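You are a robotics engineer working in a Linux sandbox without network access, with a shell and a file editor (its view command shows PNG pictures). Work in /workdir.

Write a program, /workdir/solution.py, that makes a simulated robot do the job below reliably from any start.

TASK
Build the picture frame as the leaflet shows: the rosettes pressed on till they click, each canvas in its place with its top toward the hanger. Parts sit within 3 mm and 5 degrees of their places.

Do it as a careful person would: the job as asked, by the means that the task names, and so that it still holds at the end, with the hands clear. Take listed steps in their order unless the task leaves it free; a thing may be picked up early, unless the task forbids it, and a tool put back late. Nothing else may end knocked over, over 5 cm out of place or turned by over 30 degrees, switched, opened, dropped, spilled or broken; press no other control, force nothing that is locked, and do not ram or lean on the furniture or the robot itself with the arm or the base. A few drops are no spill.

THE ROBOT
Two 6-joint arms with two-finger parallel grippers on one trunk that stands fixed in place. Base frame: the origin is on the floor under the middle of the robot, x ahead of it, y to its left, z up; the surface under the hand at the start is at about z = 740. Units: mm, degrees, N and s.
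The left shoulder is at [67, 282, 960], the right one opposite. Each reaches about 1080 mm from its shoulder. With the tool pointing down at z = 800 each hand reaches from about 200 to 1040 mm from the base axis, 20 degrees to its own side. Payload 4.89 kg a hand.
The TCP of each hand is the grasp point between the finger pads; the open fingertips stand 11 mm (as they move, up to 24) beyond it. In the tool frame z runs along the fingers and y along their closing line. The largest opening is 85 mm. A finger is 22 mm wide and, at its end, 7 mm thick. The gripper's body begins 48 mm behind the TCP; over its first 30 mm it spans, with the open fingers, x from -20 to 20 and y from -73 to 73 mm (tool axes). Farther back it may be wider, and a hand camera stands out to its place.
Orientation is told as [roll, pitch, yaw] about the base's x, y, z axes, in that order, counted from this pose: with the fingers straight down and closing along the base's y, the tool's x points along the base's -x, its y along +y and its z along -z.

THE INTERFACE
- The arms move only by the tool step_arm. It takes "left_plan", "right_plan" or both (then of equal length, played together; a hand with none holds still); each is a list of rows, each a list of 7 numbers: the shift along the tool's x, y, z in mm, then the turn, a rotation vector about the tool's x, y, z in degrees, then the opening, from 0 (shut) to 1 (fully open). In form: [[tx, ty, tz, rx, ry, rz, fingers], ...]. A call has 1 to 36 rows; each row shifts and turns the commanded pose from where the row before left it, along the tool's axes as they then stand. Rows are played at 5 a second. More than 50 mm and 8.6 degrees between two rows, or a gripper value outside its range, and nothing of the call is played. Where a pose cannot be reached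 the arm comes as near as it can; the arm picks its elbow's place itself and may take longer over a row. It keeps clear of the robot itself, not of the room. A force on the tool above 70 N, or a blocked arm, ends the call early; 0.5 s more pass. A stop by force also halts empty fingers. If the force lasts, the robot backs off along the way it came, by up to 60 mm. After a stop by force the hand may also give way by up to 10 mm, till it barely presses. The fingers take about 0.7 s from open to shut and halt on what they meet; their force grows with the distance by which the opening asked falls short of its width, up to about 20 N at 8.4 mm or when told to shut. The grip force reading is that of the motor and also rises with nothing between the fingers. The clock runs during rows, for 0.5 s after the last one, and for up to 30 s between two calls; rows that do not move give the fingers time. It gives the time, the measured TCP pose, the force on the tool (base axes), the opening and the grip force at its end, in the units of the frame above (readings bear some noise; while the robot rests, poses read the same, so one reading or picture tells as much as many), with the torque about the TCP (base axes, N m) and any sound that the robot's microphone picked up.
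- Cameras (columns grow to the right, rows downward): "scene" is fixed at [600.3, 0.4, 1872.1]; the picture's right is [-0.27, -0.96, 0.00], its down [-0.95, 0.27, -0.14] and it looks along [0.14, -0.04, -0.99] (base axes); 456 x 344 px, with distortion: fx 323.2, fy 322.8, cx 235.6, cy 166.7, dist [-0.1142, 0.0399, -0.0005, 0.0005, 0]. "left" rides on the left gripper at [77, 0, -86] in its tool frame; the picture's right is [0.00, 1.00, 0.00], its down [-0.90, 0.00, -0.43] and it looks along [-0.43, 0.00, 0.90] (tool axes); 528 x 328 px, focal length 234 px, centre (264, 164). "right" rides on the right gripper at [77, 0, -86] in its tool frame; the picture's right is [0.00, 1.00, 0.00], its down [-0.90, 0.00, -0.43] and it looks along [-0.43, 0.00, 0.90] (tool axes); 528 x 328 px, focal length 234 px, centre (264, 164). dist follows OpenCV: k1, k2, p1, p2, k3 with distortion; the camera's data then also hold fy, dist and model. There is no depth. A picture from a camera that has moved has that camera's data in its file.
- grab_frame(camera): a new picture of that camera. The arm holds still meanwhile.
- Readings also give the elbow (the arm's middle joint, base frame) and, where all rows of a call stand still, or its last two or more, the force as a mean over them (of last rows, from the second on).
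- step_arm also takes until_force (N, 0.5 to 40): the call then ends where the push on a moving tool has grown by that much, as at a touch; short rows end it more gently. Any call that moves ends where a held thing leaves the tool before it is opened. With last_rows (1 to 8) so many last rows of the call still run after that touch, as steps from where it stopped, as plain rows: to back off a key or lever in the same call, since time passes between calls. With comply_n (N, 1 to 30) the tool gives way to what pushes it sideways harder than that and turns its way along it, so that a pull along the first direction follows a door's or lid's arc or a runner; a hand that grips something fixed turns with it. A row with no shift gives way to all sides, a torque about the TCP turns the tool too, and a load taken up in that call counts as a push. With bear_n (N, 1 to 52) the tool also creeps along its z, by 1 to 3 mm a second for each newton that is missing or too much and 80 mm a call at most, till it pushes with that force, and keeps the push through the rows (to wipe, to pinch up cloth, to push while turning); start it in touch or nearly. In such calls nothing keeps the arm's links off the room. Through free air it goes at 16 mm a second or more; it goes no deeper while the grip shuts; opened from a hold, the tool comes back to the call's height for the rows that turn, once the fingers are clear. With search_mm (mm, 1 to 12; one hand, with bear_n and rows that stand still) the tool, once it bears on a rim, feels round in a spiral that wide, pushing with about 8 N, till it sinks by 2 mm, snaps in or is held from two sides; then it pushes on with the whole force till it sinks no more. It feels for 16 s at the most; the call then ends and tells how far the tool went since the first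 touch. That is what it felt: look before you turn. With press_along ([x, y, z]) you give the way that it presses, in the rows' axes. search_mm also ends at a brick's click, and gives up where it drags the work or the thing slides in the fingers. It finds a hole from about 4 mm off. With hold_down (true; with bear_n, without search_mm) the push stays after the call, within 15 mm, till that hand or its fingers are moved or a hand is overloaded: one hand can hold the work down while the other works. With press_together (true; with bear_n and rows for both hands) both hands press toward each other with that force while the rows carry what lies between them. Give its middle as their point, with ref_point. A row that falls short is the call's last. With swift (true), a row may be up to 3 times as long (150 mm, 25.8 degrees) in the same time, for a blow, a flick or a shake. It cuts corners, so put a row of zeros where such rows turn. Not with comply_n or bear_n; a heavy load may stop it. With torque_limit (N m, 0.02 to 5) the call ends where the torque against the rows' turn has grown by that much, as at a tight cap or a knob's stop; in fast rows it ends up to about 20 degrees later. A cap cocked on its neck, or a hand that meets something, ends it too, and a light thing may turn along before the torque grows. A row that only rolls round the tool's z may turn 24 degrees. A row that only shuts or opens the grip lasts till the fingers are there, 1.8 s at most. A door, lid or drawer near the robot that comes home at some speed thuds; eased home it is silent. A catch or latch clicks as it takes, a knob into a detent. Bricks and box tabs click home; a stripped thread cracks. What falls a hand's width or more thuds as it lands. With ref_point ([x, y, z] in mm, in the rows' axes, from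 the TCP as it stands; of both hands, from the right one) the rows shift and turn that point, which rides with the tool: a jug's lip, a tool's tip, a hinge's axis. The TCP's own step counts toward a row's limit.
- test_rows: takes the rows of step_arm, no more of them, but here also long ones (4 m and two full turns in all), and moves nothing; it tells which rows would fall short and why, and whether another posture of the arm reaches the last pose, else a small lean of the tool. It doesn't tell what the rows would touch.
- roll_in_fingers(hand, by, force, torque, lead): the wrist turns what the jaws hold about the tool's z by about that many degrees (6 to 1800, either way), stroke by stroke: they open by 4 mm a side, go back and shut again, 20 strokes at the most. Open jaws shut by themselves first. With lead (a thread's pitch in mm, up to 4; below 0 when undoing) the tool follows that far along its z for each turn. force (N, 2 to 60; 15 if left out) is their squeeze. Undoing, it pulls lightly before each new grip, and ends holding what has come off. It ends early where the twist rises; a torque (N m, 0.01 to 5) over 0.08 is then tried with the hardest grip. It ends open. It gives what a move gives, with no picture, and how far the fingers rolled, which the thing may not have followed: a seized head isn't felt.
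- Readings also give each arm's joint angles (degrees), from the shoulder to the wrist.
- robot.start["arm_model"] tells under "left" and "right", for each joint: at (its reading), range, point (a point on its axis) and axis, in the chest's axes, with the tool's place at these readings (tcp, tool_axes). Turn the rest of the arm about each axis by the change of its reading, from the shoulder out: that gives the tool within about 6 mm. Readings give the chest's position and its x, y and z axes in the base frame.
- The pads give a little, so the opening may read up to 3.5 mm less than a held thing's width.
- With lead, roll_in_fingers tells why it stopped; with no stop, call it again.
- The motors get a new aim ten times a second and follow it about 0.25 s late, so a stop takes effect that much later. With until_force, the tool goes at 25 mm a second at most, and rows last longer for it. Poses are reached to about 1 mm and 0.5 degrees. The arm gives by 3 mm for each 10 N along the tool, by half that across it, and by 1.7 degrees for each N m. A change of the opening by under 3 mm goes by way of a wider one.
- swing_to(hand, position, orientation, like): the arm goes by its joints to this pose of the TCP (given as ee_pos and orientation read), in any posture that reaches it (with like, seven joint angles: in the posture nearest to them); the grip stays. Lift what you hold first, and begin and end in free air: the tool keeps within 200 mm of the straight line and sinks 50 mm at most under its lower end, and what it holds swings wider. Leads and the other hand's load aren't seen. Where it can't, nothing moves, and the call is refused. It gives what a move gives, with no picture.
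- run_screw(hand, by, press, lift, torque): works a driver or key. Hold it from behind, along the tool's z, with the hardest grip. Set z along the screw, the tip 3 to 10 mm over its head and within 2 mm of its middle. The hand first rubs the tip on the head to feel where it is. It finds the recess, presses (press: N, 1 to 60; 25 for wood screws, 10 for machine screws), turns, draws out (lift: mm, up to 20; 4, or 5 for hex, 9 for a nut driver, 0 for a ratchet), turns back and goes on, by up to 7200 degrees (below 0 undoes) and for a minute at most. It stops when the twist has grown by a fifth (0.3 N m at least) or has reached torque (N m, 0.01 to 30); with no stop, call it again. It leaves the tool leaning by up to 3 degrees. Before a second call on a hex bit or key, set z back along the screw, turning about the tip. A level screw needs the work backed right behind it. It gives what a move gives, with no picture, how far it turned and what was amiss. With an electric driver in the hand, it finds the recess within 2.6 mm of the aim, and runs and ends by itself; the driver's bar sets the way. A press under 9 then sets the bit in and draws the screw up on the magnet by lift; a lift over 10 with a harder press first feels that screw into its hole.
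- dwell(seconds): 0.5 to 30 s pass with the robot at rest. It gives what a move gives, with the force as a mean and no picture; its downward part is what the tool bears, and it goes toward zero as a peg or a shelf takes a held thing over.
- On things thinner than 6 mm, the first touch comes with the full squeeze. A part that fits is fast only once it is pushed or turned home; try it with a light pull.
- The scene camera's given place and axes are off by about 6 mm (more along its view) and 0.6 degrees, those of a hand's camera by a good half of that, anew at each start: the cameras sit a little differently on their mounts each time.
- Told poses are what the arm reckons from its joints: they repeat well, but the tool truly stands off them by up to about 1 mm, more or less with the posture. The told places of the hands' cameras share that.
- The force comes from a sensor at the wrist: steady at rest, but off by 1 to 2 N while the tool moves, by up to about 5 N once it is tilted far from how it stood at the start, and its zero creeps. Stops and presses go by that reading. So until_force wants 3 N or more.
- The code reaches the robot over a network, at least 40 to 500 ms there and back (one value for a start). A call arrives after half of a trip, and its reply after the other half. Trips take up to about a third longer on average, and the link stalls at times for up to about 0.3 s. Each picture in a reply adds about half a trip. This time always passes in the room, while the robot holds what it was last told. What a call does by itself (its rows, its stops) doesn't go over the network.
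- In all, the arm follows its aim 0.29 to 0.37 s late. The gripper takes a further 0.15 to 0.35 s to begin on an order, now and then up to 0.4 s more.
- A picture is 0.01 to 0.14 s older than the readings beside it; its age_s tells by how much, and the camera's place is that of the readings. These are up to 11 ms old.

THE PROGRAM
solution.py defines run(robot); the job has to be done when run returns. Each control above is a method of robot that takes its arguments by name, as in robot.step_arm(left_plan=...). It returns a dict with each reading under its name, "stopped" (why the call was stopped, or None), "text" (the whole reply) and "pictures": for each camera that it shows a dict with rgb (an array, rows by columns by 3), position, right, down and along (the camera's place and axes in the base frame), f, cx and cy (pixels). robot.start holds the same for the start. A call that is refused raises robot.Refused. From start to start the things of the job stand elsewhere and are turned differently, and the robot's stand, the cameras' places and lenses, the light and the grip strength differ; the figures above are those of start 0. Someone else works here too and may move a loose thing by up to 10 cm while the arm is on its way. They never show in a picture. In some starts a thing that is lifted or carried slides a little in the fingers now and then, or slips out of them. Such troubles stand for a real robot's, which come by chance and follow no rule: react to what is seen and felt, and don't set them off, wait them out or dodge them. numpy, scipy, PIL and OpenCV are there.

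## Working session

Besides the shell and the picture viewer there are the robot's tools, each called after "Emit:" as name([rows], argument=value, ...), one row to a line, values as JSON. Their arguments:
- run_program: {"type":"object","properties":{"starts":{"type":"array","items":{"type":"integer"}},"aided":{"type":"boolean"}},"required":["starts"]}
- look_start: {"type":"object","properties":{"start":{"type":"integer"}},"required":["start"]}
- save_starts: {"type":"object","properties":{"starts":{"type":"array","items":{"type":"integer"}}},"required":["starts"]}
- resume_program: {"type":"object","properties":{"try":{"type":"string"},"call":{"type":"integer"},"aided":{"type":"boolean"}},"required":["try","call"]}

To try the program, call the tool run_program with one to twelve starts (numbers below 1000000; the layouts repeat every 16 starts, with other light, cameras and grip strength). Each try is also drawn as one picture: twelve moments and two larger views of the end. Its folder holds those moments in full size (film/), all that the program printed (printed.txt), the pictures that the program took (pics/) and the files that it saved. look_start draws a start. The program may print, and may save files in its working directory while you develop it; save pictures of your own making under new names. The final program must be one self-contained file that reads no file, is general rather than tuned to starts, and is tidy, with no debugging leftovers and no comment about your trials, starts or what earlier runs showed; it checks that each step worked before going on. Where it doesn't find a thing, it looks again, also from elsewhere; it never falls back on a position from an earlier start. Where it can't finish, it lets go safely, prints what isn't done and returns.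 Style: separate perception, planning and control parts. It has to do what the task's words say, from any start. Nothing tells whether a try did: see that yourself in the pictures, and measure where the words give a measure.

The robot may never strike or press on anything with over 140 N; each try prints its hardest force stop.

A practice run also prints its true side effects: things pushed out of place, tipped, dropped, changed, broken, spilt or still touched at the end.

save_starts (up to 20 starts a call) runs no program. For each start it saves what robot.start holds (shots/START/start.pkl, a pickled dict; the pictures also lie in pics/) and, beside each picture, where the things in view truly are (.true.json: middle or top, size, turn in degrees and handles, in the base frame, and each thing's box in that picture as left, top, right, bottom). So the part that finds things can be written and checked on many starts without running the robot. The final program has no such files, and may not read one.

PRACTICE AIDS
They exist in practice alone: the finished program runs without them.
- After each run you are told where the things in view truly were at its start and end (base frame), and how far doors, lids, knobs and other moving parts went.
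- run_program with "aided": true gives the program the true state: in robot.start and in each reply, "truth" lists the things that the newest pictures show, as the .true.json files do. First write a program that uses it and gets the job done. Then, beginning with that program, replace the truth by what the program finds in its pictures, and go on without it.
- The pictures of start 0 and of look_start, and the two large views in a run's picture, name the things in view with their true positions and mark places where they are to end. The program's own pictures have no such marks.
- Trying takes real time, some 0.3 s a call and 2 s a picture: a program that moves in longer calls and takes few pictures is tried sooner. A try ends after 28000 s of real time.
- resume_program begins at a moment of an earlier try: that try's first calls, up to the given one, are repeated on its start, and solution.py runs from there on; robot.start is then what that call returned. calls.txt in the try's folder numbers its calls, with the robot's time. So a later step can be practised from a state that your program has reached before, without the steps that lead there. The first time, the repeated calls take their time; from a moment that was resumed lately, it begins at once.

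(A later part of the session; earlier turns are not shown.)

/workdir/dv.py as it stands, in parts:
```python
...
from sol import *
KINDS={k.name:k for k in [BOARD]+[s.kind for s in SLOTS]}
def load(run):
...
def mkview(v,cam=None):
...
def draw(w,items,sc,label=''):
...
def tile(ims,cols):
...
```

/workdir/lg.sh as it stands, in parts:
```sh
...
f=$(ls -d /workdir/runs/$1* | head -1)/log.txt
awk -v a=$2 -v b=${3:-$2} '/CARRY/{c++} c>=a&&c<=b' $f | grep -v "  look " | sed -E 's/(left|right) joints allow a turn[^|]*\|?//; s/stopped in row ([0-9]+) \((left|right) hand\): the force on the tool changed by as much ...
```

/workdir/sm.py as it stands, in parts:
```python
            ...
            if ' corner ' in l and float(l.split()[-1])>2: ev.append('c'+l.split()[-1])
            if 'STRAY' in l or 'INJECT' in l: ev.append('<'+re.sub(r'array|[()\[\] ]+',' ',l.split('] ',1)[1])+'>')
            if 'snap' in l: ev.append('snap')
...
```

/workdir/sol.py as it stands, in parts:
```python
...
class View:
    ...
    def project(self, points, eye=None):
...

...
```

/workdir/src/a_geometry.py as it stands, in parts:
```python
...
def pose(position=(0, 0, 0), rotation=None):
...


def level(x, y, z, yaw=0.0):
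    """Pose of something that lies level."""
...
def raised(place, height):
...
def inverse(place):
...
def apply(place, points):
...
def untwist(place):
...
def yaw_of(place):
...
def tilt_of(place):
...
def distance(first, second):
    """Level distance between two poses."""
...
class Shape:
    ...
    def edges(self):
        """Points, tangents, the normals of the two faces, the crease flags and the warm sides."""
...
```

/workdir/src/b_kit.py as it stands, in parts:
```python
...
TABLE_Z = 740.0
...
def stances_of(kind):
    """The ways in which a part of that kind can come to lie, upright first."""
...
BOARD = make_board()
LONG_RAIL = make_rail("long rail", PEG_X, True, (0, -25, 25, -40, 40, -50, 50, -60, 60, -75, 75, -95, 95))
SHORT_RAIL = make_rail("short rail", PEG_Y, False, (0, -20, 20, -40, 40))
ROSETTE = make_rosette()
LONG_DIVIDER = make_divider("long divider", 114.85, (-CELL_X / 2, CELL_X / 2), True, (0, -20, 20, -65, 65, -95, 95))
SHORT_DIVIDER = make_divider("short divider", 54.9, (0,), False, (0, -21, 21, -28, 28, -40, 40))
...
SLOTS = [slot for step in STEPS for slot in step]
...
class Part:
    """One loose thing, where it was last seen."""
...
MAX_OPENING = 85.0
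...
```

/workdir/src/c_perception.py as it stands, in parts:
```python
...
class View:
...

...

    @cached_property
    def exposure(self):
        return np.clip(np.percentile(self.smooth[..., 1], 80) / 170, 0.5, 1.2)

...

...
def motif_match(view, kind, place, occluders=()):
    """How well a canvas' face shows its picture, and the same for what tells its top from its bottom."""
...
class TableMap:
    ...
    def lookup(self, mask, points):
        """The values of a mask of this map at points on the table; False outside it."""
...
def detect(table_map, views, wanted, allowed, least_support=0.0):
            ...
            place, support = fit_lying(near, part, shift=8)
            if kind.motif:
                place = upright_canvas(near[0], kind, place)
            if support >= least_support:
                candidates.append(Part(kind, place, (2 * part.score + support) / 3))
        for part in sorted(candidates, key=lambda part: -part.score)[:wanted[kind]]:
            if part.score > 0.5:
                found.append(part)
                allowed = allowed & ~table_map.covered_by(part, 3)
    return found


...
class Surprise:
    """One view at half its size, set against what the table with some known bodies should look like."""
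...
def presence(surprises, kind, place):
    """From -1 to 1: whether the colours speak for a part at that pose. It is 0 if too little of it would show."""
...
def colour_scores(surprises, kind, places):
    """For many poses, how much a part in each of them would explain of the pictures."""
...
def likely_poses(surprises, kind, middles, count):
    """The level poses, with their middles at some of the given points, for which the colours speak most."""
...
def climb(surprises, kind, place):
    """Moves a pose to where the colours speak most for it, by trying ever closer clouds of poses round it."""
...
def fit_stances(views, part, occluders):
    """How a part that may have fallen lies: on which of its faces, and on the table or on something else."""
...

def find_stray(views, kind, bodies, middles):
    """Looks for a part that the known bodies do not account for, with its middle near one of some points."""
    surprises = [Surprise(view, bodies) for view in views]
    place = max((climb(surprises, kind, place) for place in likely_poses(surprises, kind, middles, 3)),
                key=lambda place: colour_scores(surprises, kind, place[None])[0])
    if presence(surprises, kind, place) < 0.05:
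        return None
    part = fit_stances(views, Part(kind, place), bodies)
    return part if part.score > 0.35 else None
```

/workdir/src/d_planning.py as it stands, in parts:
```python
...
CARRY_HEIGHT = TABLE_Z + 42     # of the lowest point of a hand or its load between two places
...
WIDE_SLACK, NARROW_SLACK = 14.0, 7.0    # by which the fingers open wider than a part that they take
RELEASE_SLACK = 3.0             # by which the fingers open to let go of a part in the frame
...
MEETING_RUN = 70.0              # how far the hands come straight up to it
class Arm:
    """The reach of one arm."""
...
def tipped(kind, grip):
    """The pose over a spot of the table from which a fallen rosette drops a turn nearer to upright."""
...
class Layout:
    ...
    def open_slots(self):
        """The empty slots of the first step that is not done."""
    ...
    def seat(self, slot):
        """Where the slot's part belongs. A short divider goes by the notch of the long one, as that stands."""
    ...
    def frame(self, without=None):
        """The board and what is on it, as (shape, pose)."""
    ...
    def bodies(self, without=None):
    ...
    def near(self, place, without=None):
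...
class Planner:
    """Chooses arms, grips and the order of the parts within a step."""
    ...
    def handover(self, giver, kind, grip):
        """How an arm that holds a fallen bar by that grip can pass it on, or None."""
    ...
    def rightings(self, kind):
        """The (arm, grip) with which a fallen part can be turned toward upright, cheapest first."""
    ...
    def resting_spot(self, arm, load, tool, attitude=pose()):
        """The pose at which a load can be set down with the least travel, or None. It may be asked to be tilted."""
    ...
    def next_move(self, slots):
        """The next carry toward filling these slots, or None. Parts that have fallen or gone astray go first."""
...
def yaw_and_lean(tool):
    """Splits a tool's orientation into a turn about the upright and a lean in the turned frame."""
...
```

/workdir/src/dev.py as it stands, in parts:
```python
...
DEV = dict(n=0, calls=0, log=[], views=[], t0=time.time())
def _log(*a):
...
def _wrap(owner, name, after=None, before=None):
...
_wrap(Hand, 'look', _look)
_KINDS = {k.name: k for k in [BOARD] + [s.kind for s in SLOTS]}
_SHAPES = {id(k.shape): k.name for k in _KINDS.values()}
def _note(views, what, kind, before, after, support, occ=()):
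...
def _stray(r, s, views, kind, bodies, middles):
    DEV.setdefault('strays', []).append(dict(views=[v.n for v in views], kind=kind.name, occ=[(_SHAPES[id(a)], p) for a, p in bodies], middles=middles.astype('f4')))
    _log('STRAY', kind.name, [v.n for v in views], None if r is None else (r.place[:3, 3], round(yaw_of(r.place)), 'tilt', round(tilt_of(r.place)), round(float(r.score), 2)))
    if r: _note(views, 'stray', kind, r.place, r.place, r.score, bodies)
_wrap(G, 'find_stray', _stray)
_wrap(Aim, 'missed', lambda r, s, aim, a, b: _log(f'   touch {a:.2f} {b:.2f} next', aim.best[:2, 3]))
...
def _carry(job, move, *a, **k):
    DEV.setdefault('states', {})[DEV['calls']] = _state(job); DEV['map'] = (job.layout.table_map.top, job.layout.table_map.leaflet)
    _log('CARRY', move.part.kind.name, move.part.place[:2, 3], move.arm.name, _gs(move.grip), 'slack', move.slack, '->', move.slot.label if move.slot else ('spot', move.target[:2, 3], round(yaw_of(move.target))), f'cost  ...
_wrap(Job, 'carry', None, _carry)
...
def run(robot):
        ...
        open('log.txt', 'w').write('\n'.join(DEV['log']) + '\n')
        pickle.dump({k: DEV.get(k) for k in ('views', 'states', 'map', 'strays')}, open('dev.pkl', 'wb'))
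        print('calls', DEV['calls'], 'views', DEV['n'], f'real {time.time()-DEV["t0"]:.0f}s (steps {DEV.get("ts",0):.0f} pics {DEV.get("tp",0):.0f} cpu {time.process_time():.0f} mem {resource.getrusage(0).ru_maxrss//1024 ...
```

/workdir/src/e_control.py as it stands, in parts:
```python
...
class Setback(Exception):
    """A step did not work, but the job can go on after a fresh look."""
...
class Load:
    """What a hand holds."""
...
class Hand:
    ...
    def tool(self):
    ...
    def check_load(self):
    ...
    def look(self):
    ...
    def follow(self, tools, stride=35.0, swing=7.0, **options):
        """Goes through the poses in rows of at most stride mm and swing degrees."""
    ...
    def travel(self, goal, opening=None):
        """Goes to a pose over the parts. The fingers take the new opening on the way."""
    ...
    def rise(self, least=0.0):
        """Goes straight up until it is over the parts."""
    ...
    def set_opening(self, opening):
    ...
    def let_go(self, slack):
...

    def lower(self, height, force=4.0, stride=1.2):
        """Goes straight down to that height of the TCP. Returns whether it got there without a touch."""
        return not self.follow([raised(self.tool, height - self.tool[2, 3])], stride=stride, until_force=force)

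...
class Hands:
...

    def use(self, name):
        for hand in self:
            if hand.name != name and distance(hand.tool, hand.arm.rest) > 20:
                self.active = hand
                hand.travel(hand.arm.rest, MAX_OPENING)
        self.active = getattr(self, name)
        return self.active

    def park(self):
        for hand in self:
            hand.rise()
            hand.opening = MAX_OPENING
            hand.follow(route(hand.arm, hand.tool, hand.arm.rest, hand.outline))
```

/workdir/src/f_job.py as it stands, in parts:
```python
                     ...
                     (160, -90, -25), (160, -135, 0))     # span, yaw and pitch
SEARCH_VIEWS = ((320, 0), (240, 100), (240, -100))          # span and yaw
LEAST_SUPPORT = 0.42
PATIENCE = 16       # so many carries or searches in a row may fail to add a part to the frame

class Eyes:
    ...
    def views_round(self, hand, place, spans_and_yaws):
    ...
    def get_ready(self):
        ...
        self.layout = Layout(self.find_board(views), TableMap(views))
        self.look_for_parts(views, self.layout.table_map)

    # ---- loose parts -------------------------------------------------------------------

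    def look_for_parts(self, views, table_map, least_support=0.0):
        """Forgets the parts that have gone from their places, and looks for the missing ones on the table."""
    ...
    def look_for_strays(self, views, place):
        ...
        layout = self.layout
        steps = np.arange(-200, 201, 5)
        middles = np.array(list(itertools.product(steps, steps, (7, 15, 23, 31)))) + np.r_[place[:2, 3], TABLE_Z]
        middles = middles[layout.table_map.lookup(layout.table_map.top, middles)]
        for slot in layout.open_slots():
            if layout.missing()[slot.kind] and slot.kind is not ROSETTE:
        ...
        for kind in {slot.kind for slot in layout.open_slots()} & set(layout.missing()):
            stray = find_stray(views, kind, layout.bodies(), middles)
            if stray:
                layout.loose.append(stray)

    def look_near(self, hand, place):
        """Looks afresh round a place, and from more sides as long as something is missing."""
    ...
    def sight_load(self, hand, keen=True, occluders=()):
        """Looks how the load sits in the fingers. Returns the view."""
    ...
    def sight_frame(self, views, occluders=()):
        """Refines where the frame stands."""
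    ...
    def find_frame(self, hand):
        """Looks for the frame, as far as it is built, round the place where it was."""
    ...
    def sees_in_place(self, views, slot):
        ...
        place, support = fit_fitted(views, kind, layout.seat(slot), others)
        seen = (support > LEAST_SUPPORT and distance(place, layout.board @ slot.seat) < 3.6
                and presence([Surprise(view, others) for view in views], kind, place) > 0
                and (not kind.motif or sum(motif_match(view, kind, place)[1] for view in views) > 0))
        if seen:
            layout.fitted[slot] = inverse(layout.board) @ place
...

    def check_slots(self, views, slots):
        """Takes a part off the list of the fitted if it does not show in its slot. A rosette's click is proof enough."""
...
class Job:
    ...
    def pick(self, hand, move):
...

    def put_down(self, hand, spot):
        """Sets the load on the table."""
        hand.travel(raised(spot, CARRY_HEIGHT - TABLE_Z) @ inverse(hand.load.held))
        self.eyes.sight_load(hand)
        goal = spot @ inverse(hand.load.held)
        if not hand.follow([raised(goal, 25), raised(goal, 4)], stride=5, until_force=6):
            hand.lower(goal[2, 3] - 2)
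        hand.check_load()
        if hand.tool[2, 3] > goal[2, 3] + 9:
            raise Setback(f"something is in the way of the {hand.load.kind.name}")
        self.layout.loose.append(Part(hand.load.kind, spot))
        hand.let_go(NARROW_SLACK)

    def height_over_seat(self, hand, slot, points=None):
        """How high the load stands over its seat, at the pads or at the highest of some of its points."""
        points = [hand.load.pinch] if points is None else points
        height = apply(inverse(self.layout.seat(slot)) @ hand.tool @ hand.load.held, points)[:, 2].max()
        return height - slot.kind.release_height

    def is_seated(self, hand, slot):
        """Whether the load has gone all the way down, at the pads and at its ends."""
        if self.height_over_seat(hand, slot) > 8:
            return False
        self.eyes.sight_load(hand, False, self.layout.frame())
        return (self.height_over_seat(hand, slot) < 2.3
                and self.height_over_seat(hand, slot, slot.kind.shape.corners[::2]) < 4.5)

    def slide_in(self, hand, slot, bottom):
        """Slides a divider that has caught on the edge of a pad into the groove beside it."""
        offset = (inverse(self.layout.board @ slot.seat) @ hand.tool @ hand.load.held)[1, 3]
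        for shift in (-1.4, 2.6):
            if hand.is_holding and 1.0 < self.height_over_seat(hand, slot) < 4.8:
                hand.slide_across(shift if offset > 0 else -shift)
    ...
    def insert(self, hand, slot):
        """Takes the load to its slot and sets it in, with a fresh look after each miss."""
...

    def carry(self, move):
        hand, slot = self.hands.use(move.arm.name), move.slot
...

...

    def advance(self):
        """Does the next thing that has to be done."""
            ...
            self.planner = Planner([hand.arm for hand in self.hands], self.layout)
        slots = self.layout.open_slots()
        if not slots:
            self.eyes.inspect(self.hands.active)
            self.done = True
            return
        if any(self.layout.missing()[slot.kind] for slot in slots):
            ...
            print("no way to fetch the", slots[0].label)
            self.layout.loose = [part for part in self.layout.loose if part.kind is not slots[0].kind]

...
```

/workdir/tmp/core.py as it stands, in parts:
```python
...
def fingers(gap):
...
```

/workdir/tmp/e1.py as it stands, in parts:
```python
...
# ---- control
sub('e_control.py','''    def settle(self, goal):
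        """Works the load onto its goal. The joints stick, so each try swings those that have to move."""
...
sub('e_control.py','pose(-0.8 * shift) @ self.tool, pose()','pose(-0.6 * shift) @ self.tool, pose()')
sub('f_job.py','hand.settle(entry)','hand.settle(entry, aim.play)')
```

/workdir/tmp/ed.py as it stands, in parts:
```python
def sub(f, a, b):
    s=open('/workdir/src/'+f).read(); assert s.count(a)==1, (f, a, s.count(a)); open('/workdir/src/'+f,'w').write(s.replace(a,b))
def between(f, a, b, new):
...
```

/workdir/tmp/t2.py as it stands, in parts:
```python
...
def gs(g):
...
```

```bash
cd /workdir && cat > tmp/e2.py <<'EOF'
import sys; sys.path.insert(0,'tmp')
from ed import *
sub('e_control.py','''    def lower(self, height, force=4.0, stride=1.2):
''','''    def back_off(self):
        """Opens and draws back along its fingers."""
        self.load = None
        self.set_opening(self.gap + WIDE_SLACK)
        self.follow([self.tool @ pose((0, 0, -MEETING_RUN))], stride=14)

    def lower(self, height, force=4.0, stride=1.2):
''')
between('e_control.py','    def use(self, name):','    def park(self):','''    def use(self, name):
        self.active = getattr(self, name)
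        for hand in self:
            if hand is not self.active and distance(hand.tool, hand.arm.rest) > 20:
                hand.travel(hand.arm.rest, MAX_OPENING)
        return self.active

    def hand_over(self, plan):
        """Passes the load of the active hand to the other one, which is the active hand from then on."""
        giver, taker, grip = self.active, getattr(self, plan.taker.name), plan.grip
        giver.travel(plan.place @ inverse(giver.load.held))
        giver.check_load()
        goal = plan.righted_place @ grip.held
        taker.travel(goal @ pose((0, 0, -MEETING_RUN)), grip.width + 2 * WIDE_SLACK)
        if not taker.follow([goal], stride=5, until_force=8):
            taker.set_opening(0)
            taker.load = Load(giver.load.kind.righted, inverse(grip.held), grip.width)
        if not taker.is_holding:
            taker.back_off()
            raise Setback(f"the {taker.name} hand did not get the {giver.load.kind.name}")
        giver.back_off()
        return self.use(taker.name)

''')
sub('f_job.py','''SEARCH_VIEWS = ((320, 0), (240, 100), (240, -100))          # span and yaw
''','''SEARCH_VIEWS = ((320, 0), (240, 100), (240, -100))          # span and yaw
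CLOSE_VIEWS = ((170, 0), (170, 100), (170, -100))
''')
sub('f_job.py','''        self.look_for_parts(views, self.layout.table_map)

''','''        self.look_for_parts(views, self.layout.table_map)
        for part in self.layout.loose:
            part.doubtful = False

''')
sub('f_job.py','''        steps = np.arange(-200, 201, 5)
        middles = np.array(list(itertools.product(steps, steps, (7, 15, 23, 31)))) + np.r_[place[:2, 3], TABLE_Z]
        middles = middles[layout.table_map.lookup(layout.table_map.top, middles)]
        for slot''','''        for slot''')
sub('f_job.py','''            stray = find_stray(views, kind, layout.bodies(), middles)
            if stray:
                layout.loose.append(stray)
''','''            layout.loose += find_stray(views, kind, layout.bodies(), layout.table_map.space_round(place, 200))

    def examine(self, part):
        """Looks closely at a part that may have fallen over."""
        layout = self.layout
        hand = self.hands.use("left" if part.place[1, 3] > 0 else "right")
        views = self.views_round(hand, part.place, CLOSE_VIEWS)
        layout.loose.remove(part)
        found = [fit_stances(views, part, layout.near(part.place))]
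        if found[0].score < 0.65:
            found += find_stray(views, part.kind.upright, layout.bodies(), layout.table_map.space_round(part.place, 50))
        best = max(found, key=lambda fit: fit.score)
        if best.score > LEAST_SUPPORT:
            layout.loose.append(replace(best, doubtful=False))
''')
sub('c_perception.py','''    @cached_property
    def _coarse(self):
''','''    def space_round(self, place, reach):
        """Points over the table round a place, up to the height at which a part would lie on the frame."""
        steps = np.arange(-reach, reach + 1, 5)
        points = np.array(list(itertools.product(steps, steps, (7, 15, 23, 31)))) + np.r_[place[:2, 3], TABLE_Z]
        return points[self.lookup(self.top, points)]

    @cached_property
    def _coarse(self):
''')
between('c_perception.py','def find_stray(',None,'''def find_stray(views, kind, bodies, middles):
    """A part that the known bodies do not account for, with its middle near one of some points: a list of 0 or 1."""
    surprises = [Surprise(view, bodies) for view in views]
    place = max((climb(surprises, kind, place) for place in likely_poses(surprises, kind, middles, 3)),
                key=lambda place: colour_scores(surprises, kind, place[None])[0])
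    if presence(surprises, kind, place) < 0.05:
        return []
    part = fit_stances(views, Part(kind, place), bodies)
    return [part] if part.score > 0.35 else []


''')
sub('c_perception.py','''place




# ----''','''place


# ----''')
between('f_job.py','''        seen = (support > LEAST_SUPPORT and distance''','        if seen:','''        if kind.motif:
            alike, upright = np.mean([motif_match(view, kind, place) for view in views], 0)
            seen = upright > 0 and support > (0.25 if alike > 0.7 else LEAST_SUPPORT)
        else:
            seen = support > LEAST_SUPPORT
        seen = (seen and distance(place, layout.board @ slot.seat) < 3.6
                and presence([Surprise(view, others) for view in views], kind, place) > 0)
''')
between('f_job.py','    def put_down(self','    def height_over_seat','''    def put_down(self, hand, spot):
        """Sets the load on the table."""
        kind = hand.load.kind
        hand.travel(raised(spot, CARRY_HEIGHT - TABLE_Z) @ inverse(hand.load.held))
        if not kind.righted:
            self.eyes.sight_load(hand)
        goal = spot @ inverse(hand.load.held)
        if not hand.follow([raised(goal, 25), raised(goal, 4)], stride=5, until_force=6):
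            hand.lower(goal[2, 3] - 2)
        hand.check_load()
        if hand.tool[2, 3] > goal[2, 3] + 9:
            raise Setback(f"something is in the way of the {kind.name}")
        middle = apply(spot, (0, 0, kind.size[2] / 2))
        self.layout.loose.append(Part(kind, level(*middle[:2], TABLE_Z, yaw_of(spot))))
        hand.let_go(NARROW_SLACK)

    def put_back(self, hand, attitude=pose()):
        """Sets the load on the nearest free spot of the table."""
        spot = self.planner.resting_spot(hand.arm, hand.load, hand.tool, attitude)
        if spot is None:
            raise Setback(f"there is no room for the {hand.load.kind.name}")
        self.put_down(hand, spot)

    def turn_over(self, hand, grip):
        """Sets a fallen part down a turn nearer to upright."""
        kind = hand.load.kind
        if kind.upright is ROSETTE:
            self.put_back(hand, tipped(kind, grip))
        else:
            self.put_back(self.hands.hand_over(self.planner.handover(hand.arm, kind, grip)))

''')
between('f_job.py','    def carry(self, move):','    def advance(self):','''    def fit(self, hand, slot):
        """Sets the load into its slot, lets go and checks it."""
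        self.insert(hand, slot)
        hand.let_go(RELEASE_SLACK if slot.kind.motif else NARROW_SLACK)
        self.layout.fitted[slot] = inverse(self.layout.board) @ self.layout.seat(slot)
        view = hand.look()
        self.eyes.sight_frame([view])
        self.eyes.check_slots([view], [slot])

    def carry(self, move):
        hand = self.hands.use(move.arm.name)
        self.pick(hand, move)
        if move.slot:
            self.fit(hand, move.slot)
        elif move.spot is not None:
            self.put_down(hand, move.spot)
        else:
            self.turn_over(hand, move.grip)

    # ---- the whole ---------------------------------------------------------------------

    def empty(self, hand):
        """Lifts a hand clear and puts its load, if any, back on the table."""
        if not hand.is_holding:
            hand.load = None
        hand.rise()
        self.hands.use(hand.name)
        if hand.load:
            self.put_back(hand)

    def recover(self, setback):
        """Empties the hand and looks afresh at the place where things went wrong."""
        hand = self.hands.active
        place = hand.tool
        self.empty(hand)
        if self.planner:
            self.planner.shunned.append(place)
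            if isinstance(setback, FrameLost):
                self.eyes.find_frame(hand)
            self.eyes.look_near(hand, place)

''')
sub('f_job.py','''            slots = self.layout.open_slots()
        move = self.planner.next_move(slots)
''','''            slots = self.layout.open_slots()
        for part in [part for part in self.layout.loose if part.doubtful]:
            self.eyes.examine(part)
        move = self.planner.next_move(slots)
''')
sub('f_job.py','if part.kind is not slots[0].kind]','if part.kind.upright is not slots[0].kind]')
# dev
sub('dev.py',"_KINDS = {k.name: k for k in [BOARD] + [s.kind for s in SLOTS]}","_KINDS = {k.name: k for k in [BOARD] + [k for s in SLOTS for k in stances_of(s.kind)]}")
sub('dev.py',"""None if r is None else (r.place[:3, 3], round(yaw_of(r.place)), 'tilt', round(tilt_of(r.place)), round(float(r.score), 2)))
    if r: _note(views, 'stray', kind, r.place, r.place, r.score, bodies)
""","""[(p.kind.name, p.place[:3, 3], round(yaw_of(p.place)), 'tilt', round(tilt_of(p.place)), round(float(p.score), 2)) for p in r])
def _stance(r, s, views, part, occ):
    DEV.setdefault('stances', []).append(dict(views=[v.n for v in views], kind=part.kind.name, place=part.place, occ=[(_SHAPES[id(a)], p) for a, p in occ], result=(r.kind.name, r.place, r.score)))
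    for v in views: DEV['views'][v.n]['fits'] = []
    _note(views, 'stance', r.kind, part.place, r.place, r.score, occ); _log('STANCE', r.kind.name, f'z{r.place[2, 3] - 740:.1f} tilt {tilt_of(r.place):.0f} {r.score:.2f}')
_wrap(G, 'fit_stances', _stance)
""")
sub('dev.py',"""('spot', move.target[:2, 3], round(yaw_of(move.target)))""","""'turn over' if move.spot is None else ('spot', move.spot[:2, 3], round(yaw_of(move.spot)))""")
sub('dev.py',"('views', 'states', 'map', 'strays')","('views', 'states', 'map', 'strays', 'stances')")
EOF
python3 tmp/e2.py && sed -i "s/KINDS={k.name:k for k in \[BOARD\]+\[s.kind for s in SLOTS\]}/KINDS={k.name:k for k in [BOARD]+[k for s in SLOTS for k in stances_of(s.kind)]}/" dv.py && sed -i "s/if 'STRAY' in l or 'INJECT' in l/if 'STRAY' in l or 'INJECT' in l or 'STANCE' in l/" sm.py && ./build.sh src/dev.py && python3 - <<'EOF'
import sys,pickle,time; sys.path.insert(0,'tmp')
from t2 import *
s=0
st=pickle.load(open(f'shots/{s}/start.pkl','rb')); L=layout(s); P=Planner([Arm(n,st) for n in('left','right')],L)
for up in (ROSETTE,LONG_DIVIDER,SHORT_DIVIDER,LONG_RAIL,SHORT_RAIL):
    for k in stances_of(up)[1:]:
        t=time.time(); w=P.rightings(k)
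        print(k.name, np.round(k.size,1), f'{time.time()-t:.1f}s', [(a.name[0],gs(g),round(yaw_and_lean(g.held)[0])) for a,g in w][:10])
        if up is ROSETTE:
            for a,g in w[::2]:
                pl=tipped(k,g); print('   release', np.round(yaw_and_lean(pl@g.held)[1]), 'lowest of rosette', apply(pl,k.shape.edges[0])[:,2].min().round(1))
        else:
            h=P.handover(w[0][0],k,w[0][1]); print('   ', untwist(h.place@w[0][1].held)[:3], yaw_and_lean(h.place@w[0][1].held), untwist(h.righted_place@h.grip.held)[:3], yaw_and_lean(h.righted_place@h.grip.held))
EOF
```

```text
rosette on its side [11.  21.6 21.6] 0.0s [('l', 'x-4/l-22', 180), ('r', 'x-4/l-22', 180), ('l', 'x-5/l-30', 180), ('r', 'x-5/l-30', 180), ('l', 'x-7/l45', 0), ('r', 'x-7/l45', 0)]
   release [-0. 52.  0.] lowest of rosette 7.5
   release [-0. 45.  0.] lowest of rosette 7.3
   release [  0. -30.   0.] lowest of rosette 6.3
rosette on its back [23.1 21.6 17.9] 0.0s [('l', 'x-4/l-22', 180), ('r', 'x-4/l-22', 180), ('l', 'x-5/l-30', 180), ('r', 'x-5/l-30', 180), ('l', 'x-8/l45', 0), ('r', 'x-8/l45', 0)]
   release [-0. 52.  0.] lowest of rosette 3.6
   release [-0. 45.  0.] lowest of rosette 3.5
   release [  0. -30.   0.] lowest of rosette 3.1
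long divider on its side [229.7  12.6   8. ] 0.2s [('l', 'x0/l0', 0), ('r', 'x0/l0', 0), ('l', 'x0/l0', 180), ('r', 'x0/l0', 180), ('l', 'x-20/l0', 0), ('r', 'x-20/l0', 0), ('l', 'x-20/l0', 180), ('r', 'x-20/l0', 180), ('l', 'x20/l0', 0), ('r', 'x20/l0', 0)]
    [720.   18.1 848.1] (np.float64(0.0), array([-45.,   0.,   0.])) [655.  -12.9 848.6] (np.float64(0.0), array([45.,  0.,  0.]))
long divider on its back [229.7   8.   12.6] 0.1s [('l', 'x0/l0', 0), ('r', 'x0/l0', 0), ('l', 'x0/l0', 180), ('r', 'x0/l0', 180), ('l', 'x-20/l0', 0), ('r', 'x-20/l0', 0), ('l', 'x-20/l0', 180), ('r', 'x-20/l0', 180), ('l', 'x20/l0', 0), ('r', 'x20/l0', 0)]
    [720.   18.1 848.1] (np.float64(0.0), array([-45.,   0.,   0.])) [655.  -10.8 849.7] (np.float64(0.0), array([45.,  0.,  0.]))
short divider on its side [109.8  12.6   8. ] 0.2s [('l', 'x0/l0', 0), ('r', 'x0/l0', 0), ('l', 'x0/l0', 180), ('r', 'x0/l0', 180), ('l', 'x-21/l0', 0), ('r', 'x-21/l0', 0), ('l', 'x-21/l0', 180), ('r', 'x-21/l0', 180), ('l', 'x21/l0', 0), ('r', 'x21/l0', 0)]
    [720.   18.1 848.1] (np.float64(0.0), array([-45.,   0.,   0.])) [680.  -12.9 848.6] (np.float64(0.0), array([45.,  0.,  0.]))
short divider on its back [109.8   8.   12.6] 0.1s [('l', 'x0/l0', 0), ('r', 'x0/l0', 0), ('l', 'x0/l0', 180), ('r', 'x0/l0', 180), ('l', 'x-21/l0', 0), ('r', 'x-21/l0', 0), ('l', 'x-21/l0', 180), ('r', 'x-21/l0', 180), ('l', 'x21/l0', 0), ('r', 'x21/l0', 0)]
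    [720.   18.1 848.1] (np.float64(0.0), array([-45.,   0.,   0.])) [680.  -10.8 849.7] (np.float64(0.0), array([45.,  0.,  0.]))
long rail on its side [279.1  14.   23.1] 0.4s [('l', 'x0/l0', 0), ('r', 'x0/l0', 0), ('l', 'x0/l0', 180), ('r', 'x0/l0', 180), ('l', 'x-25/l0', 0), ('r', 'x-25/l0', 0), ('l', 'x-25/l0', 180), ('r', 'x-25/l0', 180), ('l', 'x25/l0', 0), ('r', 'x25/l0', 0)]
    [720.   18.1 848.1] (np.float64(0.0), array([-45.,   0.,   0.])) [670.   -7.  853.4] (np.float64(0.0), array([45.,  0.,  0.]))
long rail on its back [279.1  23.1  14. ] 0.2s [('l', 'x0/l0', 0), ('r', 'x0/l0', 0), ('l', 'x0/l0', 180), ('r', 'x0/l0', 180), ('l', 'x-25/l0', 0), ('r', 'x-25/l0', 0), ('l', 'x-25/l0', 180), ('r', 'x-25/l0', 180), ('l', 'x25/l0', 0), ('r', 'x25/l0', 0)]
    [720.  18. 848.] (np.float64(0.0), array([-45.,   0.,   0.])) [680.   -4.9 844.8] (np.float64(0.0), array([45.,  0.,  0.]))
short rail on its side [159.4  14.   23.1] 0.1s [('l', 'x0/l0', 0), ('r', 'x0/l0', 0), ('l', 'x0/l0', 180), ('r', 'x0/l0', 180), ('l', 'x-20/l0', 0), ('r', 'x-20/l0', 0), ('l', 'x-20/l0', 180), ('r', 'x-20/l0', 180), ('l', 'x20/l0', 0), ('r', 'x20/l0', 0)]
    [720.   18.1 848.1] (np.float64(0.0), array([-45.,   0.,   0.])) [680.   -7.  853.4] (np.float64(0.0), array([45.,  0.,  0.]))
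short rail on its back [159.4  23.1  14. ] 0.0s [('l', 'x0/l0', 0), ('r', 'x0/l0', 0), ('l', 'x0/l0', 180), ('r', 'x0/l0', 180), ('l', 'x-20/l0', 0), ('r', 'x-20/l0', 0), ('l', 'x-20/l0', 180), ('r', 'x-20/l0', 180), ('l', 'x20/l0', 0), ('r', 'x20/l0', 0)]
    [720.  18. 848.] (np.float64(0.0), array([-45.,   0.,   0.])) [680.   -4.9 844.8] (np.float64(0.0), array([45.,  0.,  0.]))
```

```bash
cd /workdir && grep -n -E "CARRY|SETBACK|STRAY|detect|lying rosette" runs/013_start31/log.txt | sed -n 1,200p | cut -c1-200 | awk 'NR>14' | head -60; echo; grep -n -E "CARRY|SETBACK|STRAY| look " runs/013_start18/log.txt | cut -c1-160 | grep -A14 -B6 "look 71" | head -40
```

```text
269:[129]    lying rosette [46] sup 0.87 moved [ 0.23 -0.34  0.    0.    0.   -1.99] at [ 764.31 -374.82  740.  ] -20.2
273:[132]    lying rosette [47] sup 0.64 moved [-0.12  0.34  0.    0.    0.    0.4 ] at [ 764.32 -374.46  740.  ] -19.8
298:[145] CARRY rosette [ 803.48 -419.92] right x0 yaw0 lean0 side0 w22 slack 14.0 -> bottom left rosette cost 0.13 real 438s
301:[147]    lying rosette [50] sup 0.75 moved [ 1.17  0.59  0.    0.    0.   15.52] at [ 804.65 -419.33  740.  ] 15.5
305:[150]    lying rosette [51] sup 0.79 moved [-0.33  0.01  0.    0.    0.    0.23] at [ 804.32 -419.41  740.  ] 15.8
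309:[153] SETBACK the right arm was stopped: stopped in row 11 (right hand): the held thing left the tool; the commanded pose is now the measured one
313:[155]    lying rosette [52] sup 0.72 moved [ 3.22 -4.2   0.    0.    0.   -5.98] at [ 931.77 -245.5   740.  ] -1.0
314:[155] detect [('rosette', [932.0, -246.0], -1, 0.64)]
315:[155] CARRY rosette [ 734.49 -501.93] right x0 yaw45 lean0 side0 w22 slack 14.0 -> bottom left rosette cost 0.19 real 465s
318:[157]    lying rosette [53] sup 0.77 moved [ 0.85 -0.25  0.    0.    0.   15.91] at [ 735.36 -502.12  740.  ] 20.5
322:[160]    lying rosette [54] sup 0.95 moved [-0.04  0.16  0.    0.    0.    1.13] at [ 735.26 -501.98  740.  ] 21.6
345:[172] CARRY rosette [ 702.49 -299.65] right x0 yaw0 lean0 side0 w22 slack 14.0 -> top right rosette cost 0.20 real 514s
348:[174]    lying rosette [57] sup 0.92 moved [ 0.06 -0.1   0.    0.    0.    2.94] at [ 702.54 -299.75  740.  ] -1.5
352:[177]    lying rosette [58] sup 0.56 moved [-0.21 -0.07  0.    0.    0.   -0.02] at [ 702.33 -299.82  740.  ] -1.5
373:[188] CARRY rosette [ 931.77 -245.5 ] right x7 yaw23 lean-45 side-0 w22 slack 14.0 -> ('spot', array([940., 160.]), 0) cost 3.97 real 558s
376:[190]    lying rosette [61] sup 0.33 moved [-4.34  3.96  0.    0.    0.    3.97] at [ 927.5  -241.47  740.  ] 3.0
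377:[190] SETBACK the rosette is not where it was
381:[192]    lying rosette [62] sup 0.59 moved [ 3.58 -1.7   0.    0.    0.   -9.64] at [ 931.52 -243.55  740.  ] 0.4
382:[192] detect [('rosette', [932.0, -244.0], 0, 0.77)]
383:[192] CARRY rosette [ 931.52 -243.55] right x0 yaw0 lean0 side0 w22 slack 14.0 -> ('spot', array([ 760., -240.]), 90) cost 2.55 real 574s
386:[194]    lying rosette [63] sup 0.60 moved [ -0.66  -0.4    0.     0.     0.   -11.46] at [ 930.86 -243.95  740.  ] -11.1
390:[197]    lying rosette [64] sup 0.65 moved [ 1.02 -0.83  0.    0.    0.   -5.77] at [ 931.7  -244.96  740.  ] -16.9
404:[205] CARRY rosette [ 760. -240.] left x-2 yaw-135 lean-15 side0 w22 slack 14.0 -> bottom right rosette cost 0.47 real 606s
409:[209]    lying rosette [66] sup 0.41 moved [-2.2  1.1  0.   0.   0.  -2.7] at [ 758.9 -242.2  740. ] 87.3
410:[209] SETBACK the rosette is not where it was
414:[211]    lying rosette [67] sup 0.68 moved [ 4.72 -0.71  0.    0.    0.   -8.7 ] at [ 762.62 -243.02  740.  ] -18.7
415:[211] detect [('rosette', [763.0, -243.0], -19, 0.86)]
416:[211] CARRY rosette [ 762.62 -243.02] left x-2 yaw45 lean15 side0 w22 slack 14.0 -> bottom right rosette cost 0.47 real 627s
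419:[213]    lying rosette [68] sup 0.67 moved [-3.02 -1.28  0.    0.    0.   21.27] at [ 759.35 -243.27  740.  ] 2.6
423:[216]    lying rosette [69] sup 0.73 moved [-1.36  0.81  0.    0.    0.    1.84] at [ 757.95 -242.52  740.  ] 4.4
457:[230] SETBACK the rosette sits badly in the fingers
467:[234] SETBACK something is in the way of the rosette
474:[238] SETBACK something is in the way of the rosette
481:[242] SETBACK something is in the way of the rosette
491:[246] SETBACK something is in the way of the rosette
501:[250] SETBACK something is in the way of the rosette
508:[254] SETBACK something is in the way of the rosette
518:[258] SETBACK the rosette has left the fingers
522:[261]    lying rosette [79] sup 0.60 moved [0.43 1.   0.   0.   0.   2.73] at [880.65 198.16 740.  ] 12.7
523:[261] detect [('rosette', [881.0, 198.0], 13, 0.82)]
524:[261] CARRY rosette [880.65 198.16] left x-1 yaw45 lean7 side-0 w22 slack 7.0 -> bottom right rosette cost 0.44 real 788s
527:[263]    lying rosette [80] sup 0.82 moved [ 0.7   0.43  0.    0.    0.   19.86] at [881.25 198.73 740.  ] 32.6
531:[266]    lying rosette [81] sup 0.78 moved [-0.39  0.04  0.    0.    0.    0.94] at [880.9  198.55 740.  ] 33.5
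548:[275] CARRY long divider [1009.14  -28.35] right x-59 yaw0 lean-30 side0 w8 slack 14.0 -> long divider cost 2.09 real 827s
587:[296] CARRY short divider [ 886.48 -369.37] right x-21 yaw0 lean0 side0 w8 slack 14.0 -> left short divider cost 0.23 real 894s
739:[380] SETBACK the left short divider does not go in
752:[389] detect []
753:[389] CARRY short divider [700. -60.] left x21 yaw0 lean0 side0 w8 slack 14.0 -> right short divider cost 0.18 real 1268s
765:[398] SETBACK the left arm was stopped: stopped in row 20 (left hand): the held thing left the tool; the commanded pose is now the measured one
769:[400] detect [('short divider', [716.0, -40.0], 29, 0.75)]
770:[400] CARRY short divider [715.76 -40.19] left x21 yaw0 lean0 side0 w8 slack 14.0 -> right short divider cost 0.17 real 1299s
781:[408] SETBACK the left arm was stopped: stopped in row 3 (left hand): the held thing left the tool; the commanded pose is now the measured one
785:[410] detect [('short divider', [715.0, -39.0], 29, 0.72)]
786:[410] CARRY short divider [714.75 -39.14] left x21 yaw0 lean0 side0 w8 slack 14.0 -> right short divider cost 0.17 real 1315s
869:[455] SETBACK the short divider sits badly in the fingers
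883:[464] detect []
884:[464] CARRY short divider [720.  60.] left x21 yaw180 lean0 side0 w8 slack 14.0 -> right short divider cost 0.17 real 1514s
973:[512] SETBACK the short divider sits badly in the fingers
987:[521] detect []
988:[521] CARRY short divider [720.  60.] right x-21 yaw180 lean0 side0 w8 slack 14.0 -> left short divider cost 0.19 real 1700s

403:[213]    look 66
410:[216]    look 67
413:[216] CARRY short divider [ 733.67 -130.04] left x-21 yaw0 lean0 side0 w8 slack 14.0 -> left short divider cost 0.24 real 826s
415:[218]    look 68
419:[221]    look 69
424:[225]    look 70
456:[243]    look 71
461:[245]    look 72
487:[260]    look 73
492:[262]    look 74
522:[279]    look 75
527:[281]    look 76
555:[297]    look 77
560:[298] SETBACK the left short divider does not go in
562:[300]    look 78
571:[306]    look 79
573:[306] CARRY short divider [700. 180.] left x21 yaw0 lean0 side0 w8 slack 14.0 -> left short divider cost 0.16 real 1307s
575:[308]    look 80
579:[311]    look 81
584:[315]    look 82
610:[330]    look 83
```

```bash
cd /workdir && sed -n 424,480p runs/013_start31/log.txt | sed -E 's/(left|right) joints allow a turn[^|]*\|?//' | cut -c1-210; cat > tmp/t5.py <<'EOF'
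import sys,time; sys.path.insert(0,'.')
from dv import *
import sol
np.set_printoptions(precision=1,suppress=True,linewidth=200)
def test(D,ns,part,oc=(),sc=3):
    vs=[mkview(D['views'][n]) for n in ns]; log=[]
    fl,fs=sol.fit_lying,sol.fit_stray
    def a(v,p,*x,**k):
        r=fl(v,p,*x,**k); log.append((r[1],'L',p.kind.name,r[0])); return r
    def b(v,k,p,o):
        r=fs(v,k,p,o); log.append((r[1],'F',k.name,r[0])); return r
    sol.fit_lying,sol.fit_stray=a,b
    t=time.time(); r=fit_stances(vs,part,oc); sol.fit_lying,sol.fit_stray=fl,fs
    best={}
    for s,m,n,p in log:
        if s>best.get((m,n),(0,))[0]: best[m,n]=(s,p)
    print(ns,r.kind.name,f'{r.score:.2f}',r.place[:3,3],round(yaw_of(r.place)),round(tilt_of(r.place)),f'{time.time()-t:.1f}s',' '.join(f"{m}:{n.split()[-1]} {s:.2f}" for (m,n),(s,p) in best.items()))
    ims=[]
    for w in vs:
        im=draw(w,[(r.kind,r.place,oc,(255,255,0))],sc); u,v=((w.project(apply(r.place,(0,0,6)))+.5)*sc).astype(int)
        im=cv2.copyMakeBorder(im,300,300,300,300,0); ims.append(im[v+200:v+400,u+200:u+400])
    return ims
if __name__=='__main__':
    D=load('013_start31'); ims=[]
    for ns,xy in (((62,63,64),(931.5,-244)),((61,62,63),(931.5,-244)),((67,68,69),(760,-243)),((66,67,68),(760,-243)),((79,80,81),(881,198.5))):
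        ims+=test(D,ns,Part(ROSETTE,level(*xy,740,0)))
    tile(ims,6)
EOF
python3 tmp/t5.py
```

```text
[217]    step left 1  t 418.6 [757.0, -240.8, 767.6] [0.0, 15.0, 137.6] F [0.0, -0.7, -0.2] M [0.1, -0.03, 0.04] gap 24.0 
[218]    step left 4  t 420.1 [757.2, -240.9, 809.8] [0.0, 15.0, 137.6] F [0.1, 1.1, -0.6] M [-0.16, -0.03, -0.04] gap 24.0 
[219]    step left 11  t 423.1 [934.8, 74.5, 810.5] [-0.1, 14.8, 131.3] F [-0.3, 0.5, -0.3] M [-0.07, -0.08, -0.01] gap 24.0 
[220]    look 70
[220]       try 0 0.25 [-0.42  0.69 -0.    0.03  0.02  2.67]
[220]       try 1 0.21 [-0.56  1.12 -0.33  0.03  0.02  2.94]
[220]       try 2 0.50 [-1.42  1.48  0.17  0.07  0.06 -0.67]
[220]       try 4 0.41 [ 1.93  2.28 -9.66  0.03  0.02  2.24]
[220]    held rosette [70] sup 0.25 moved [-0.42  0.69 -0.    0.03  0.02  2.67] at [936.64  73.89 782.9 ] 89.0
[220]    board board [70] sup 0.91 moved [-0.17  0.87 -0.58 -0.06  0.03 -0.02] at [860.65 -48.86 739.59] 86.2
[221]    step left 3 {'until_force': 8} t 424.8 [934.3, 73.5, 800.0] [-0.2, 14.8, 131.3] F [0.2, 0.6, -0.1] M [-0.07, 0.03, -0.01] gap 24.0 
[221]    miss [ 0.21 -0.64  0.26] 0.03
[222]    step left 3  t 426.1 [933.8, 74.7, 799.4] [-0.2, 14.8, 131.3] F [0.2, 0.5, -0.3] M [-0.06, 0.0, -0.02] gap 24.0 
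[222]    miss [-0.29  0.56 -0.34] 0.03
[223]    step left 3  t 427.4 [934.7, 73.9, 800.2] [-0.2, 14.8, 131.3] F [-0.1, -0.1, -1.0] M [-0.01, -0.05, 0.01] gap 24.0 
[223]    miss [ 0.61 -0.24  0.46] 0.03
[224]    step left 3  t 428.7 [933.5, 74.8, 799.7] [-0.2, 14.8, 131.3] F [-0.2, 0.2, -0.7] M [-0.04, -0.06, 0.02] gap 24.0 
[224]    miss [-0.59  0.66 -0.04] 0.03
[225]    step left 3  t 430.1 [934.1, 73.9, 799.3] [-0.2, 14.8, 131.3] F [-1.1, 0.8, -0.4] M [-0.12, -0.17, 0.02] gap 24.0 
[225]    miss [ 0.01 -0.24 -0.44] 0.03
[226]    step left 12 {'until_force': 4.0} t 432.0 [934.4, 73.8, 796.5] [-0.2, 14.8, 131.3] F [-1.1, 0.6, 0.6] M [-0.1, -0.21, 0.02] gap 24.0  stopped in row 7 (left hand): the force on the tool changed by as m
[226]    height 8.0
[227]    step left 4 {'bear_n': 10, 'search_mm': 4} t 444.6 [938.8, 80.0, 788.3] [0.0, 15.4, 131.3] F [0.8, -0.5, 1.6] M [-0.03, -0.04, 0.01] gap 22.4  the left tool went since the first touch: [4.7, 6.3, -8.2]
[227]    height -0.2
[228]    step left 10 {'until_force': 25} t 447.4 [938.9, 80.2, 788.1] [0.1, 15.7, 131.3] F [0.1, -1.0, 14.3] M [-0.16, 0.17, -0.01] gap 22.4 
[229]    step left 3  t 448.7 [938.7, 80.0, 800.7] [0.0, 15.4, 131.3] F [0.0, 0.6, -0.3] M [-0.07, -0.02, -0.03] gap 22.4 
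[230]    look 71
[230]       try 0 0.32 [-0.74  1.21  0.05  0.03  0.02 -4.86]
[230]       try 1 0.54 [-1.56  0.57  2.62  0.02  0.01 -4.24]
[230]       try 2 0.56 [-1.92  0.35  3.92  0.   -0.   -1.39]
[230]       try 4 0.56 [-2.08  0.26  4.36  0.   -0.01 -1.46]
[230]    held rosette [71] sup 0.54 moved [-1.56  0.57  2.62  0.02  0.01 -4.24] at [940.72  78.01 775.75] 82.1
[230]    board board [71] sup 0.98 moved [ 3.12  1.49  0.97  0.11 -0.03  1.84] at [859.37 -45.65 740.55] 88.0
[230] SETBACK the rosette sits badly in the fingers
[231]    step left 2  t 450.2 [939.0, 80.3, 807.6] [0.0, 15.4, 131.3] F [0.3, 0.0, -0.8] M [-0.02, 0.02, -0.01] gap 22.4 
[232]    step left 5  t 452.2 [938.1, 161.2, 807.1] [0.0, 15.0, 139.4] F [0.5, -0.2, -0.1] M [0.03, 0.04, -0.01] gap 22.4 
[233]    look 72
[233]       try 0 0.63 [ 0.11  0.14  0.03 -0.   -0.   -1.05]
[233]       try 1 0.55 [-0.22 -0.11  1.13 -0.01 -0.01 -0.34]
[233]       try 2 0.67 [-3.25 -3.24  8.14  0.01 -0.01 -4.59]
[233]       try 4 0.67 [-3.45 -3.41  8.79  0.01 -0.01 -4.33]
[233]    held rosette [72] sup 0.64 moved [-3.25 -3.24  8.14  0.01 -0.01 -4.59] at [943.45 156.38 790.27] 85.5
[234]    step left 11 {'until_force': 6} t 455.5 [934.0, 164.4, 766.1] [0.1, 14.9, 143.6] F [-0.6, -0.1, 0.8] M [0.05, -0.14, 0.03] gap 22.4  stopped in row 11 (left hand): the force on the tool changed by as m
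[234] SETBACK something is in the way of the rosette
[235]    step left 4  t 457.0 [933.5, 164.2, 808.3] [0.1, 14.9, 143.6] F [0.7, 0.4, -1.1] M [-0.06, 0.03, -0.03] gap 22.4 
[236]    step left 1  t 458.2 [934.3, 164.6, 798.1] [0.2, 14.9, 143.6] F [0.1, -0.1, -0.8] M [0.0, -0.02, 0.01] gap 22.4 
[237]    look 73
[237]       try 0 0.71 [-0.19  0.    0.   -0.   -0.03  1.28]
[237]    held rosette [73] sup 0.71 moved [-0.19  0.    0.   -0.   -0.03  1.28] at [939.95 159.97 781.27] 91.0
[238]    step left 9 {'until_force': 6} t 461.1 [934.6, 164.2, 766.3] [-0.4, 15.4, 143.0] F [0.1, 0.4, 1.5] M [-0.05, -0.05, 0.02] gap 22.4  stopped in row 9 (left hand): the force on the tool changed by as muc
[238] SETBACK something is in the way of the rosette
[239]    step left 4  t 462.6 [934.6, 164.6, 807.8] [-0.4, 15.3, 142.9] F [0.1, 0.8, -0.6] M [-0.11, -0.02, -0.03] gap 22.4 
[240]    step left 1  t 463.8 [935.0, 164.6, 799.2] [0.2, 14.9, 142.6] F [-0.5, 0.0, -0.1] M [0.01, -0.11, 0.03] gap 22.4 
[241]    look 74
[241]       try 0 0.75 [-0.04  0.    0.01 -0.   -0.03  0.42]
[241]    held rosette [74] sup 0.75 moved [-0.04  0.    0.01 -0.   -0.03  0.42] at [940.56 159.84 782.37] 90.4
[242]    step left 9 {'until_force': 6} t 466.6 [934.2, 165.0, 766.4] [0.1, 14.9, 142.1] F [-0.4, 0.7, 1.2] M [-0.09, -0.1, 0.01] gap 22.4  stopped in row 9 (left hand): the force on the tool changed by as much
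(62, 63, 64) rosette 1.00 [ 931.3 -244.1  745.2] -13 30 0.8s L:rosette 0.39 F:rosette 1.00 L:side 0.45 L:back 0.88
(61, 62, 63) rosette 0.90 [ 930.9 -243.9  745.9] -13 29 0.8s L:rosette 0.45 F:rosette 0.90 L:side 0.42 L:back 0.87
(67, 68, 69) rosette 0.90 [ 758.6 -241.9  744.6] 5 23 0.7s L:rosette 0.61 F:rosette 0.90 L:side 0.39 L:back 0.74
(66, 67, 68) rosette on its back 0.71 [ 759.9 -243.   740. ] 96 0 0.5s L:rosette 0.55 F:rosette 0.53 L:side 0.40 L:back 0.71
(79, 80, 81) rosette 0.77 [881.2 198.6 740. ] -12 0 0.8s L:rosette 0.72 F:rosette 0.71 L:side 0.54 L:back 0.50
```

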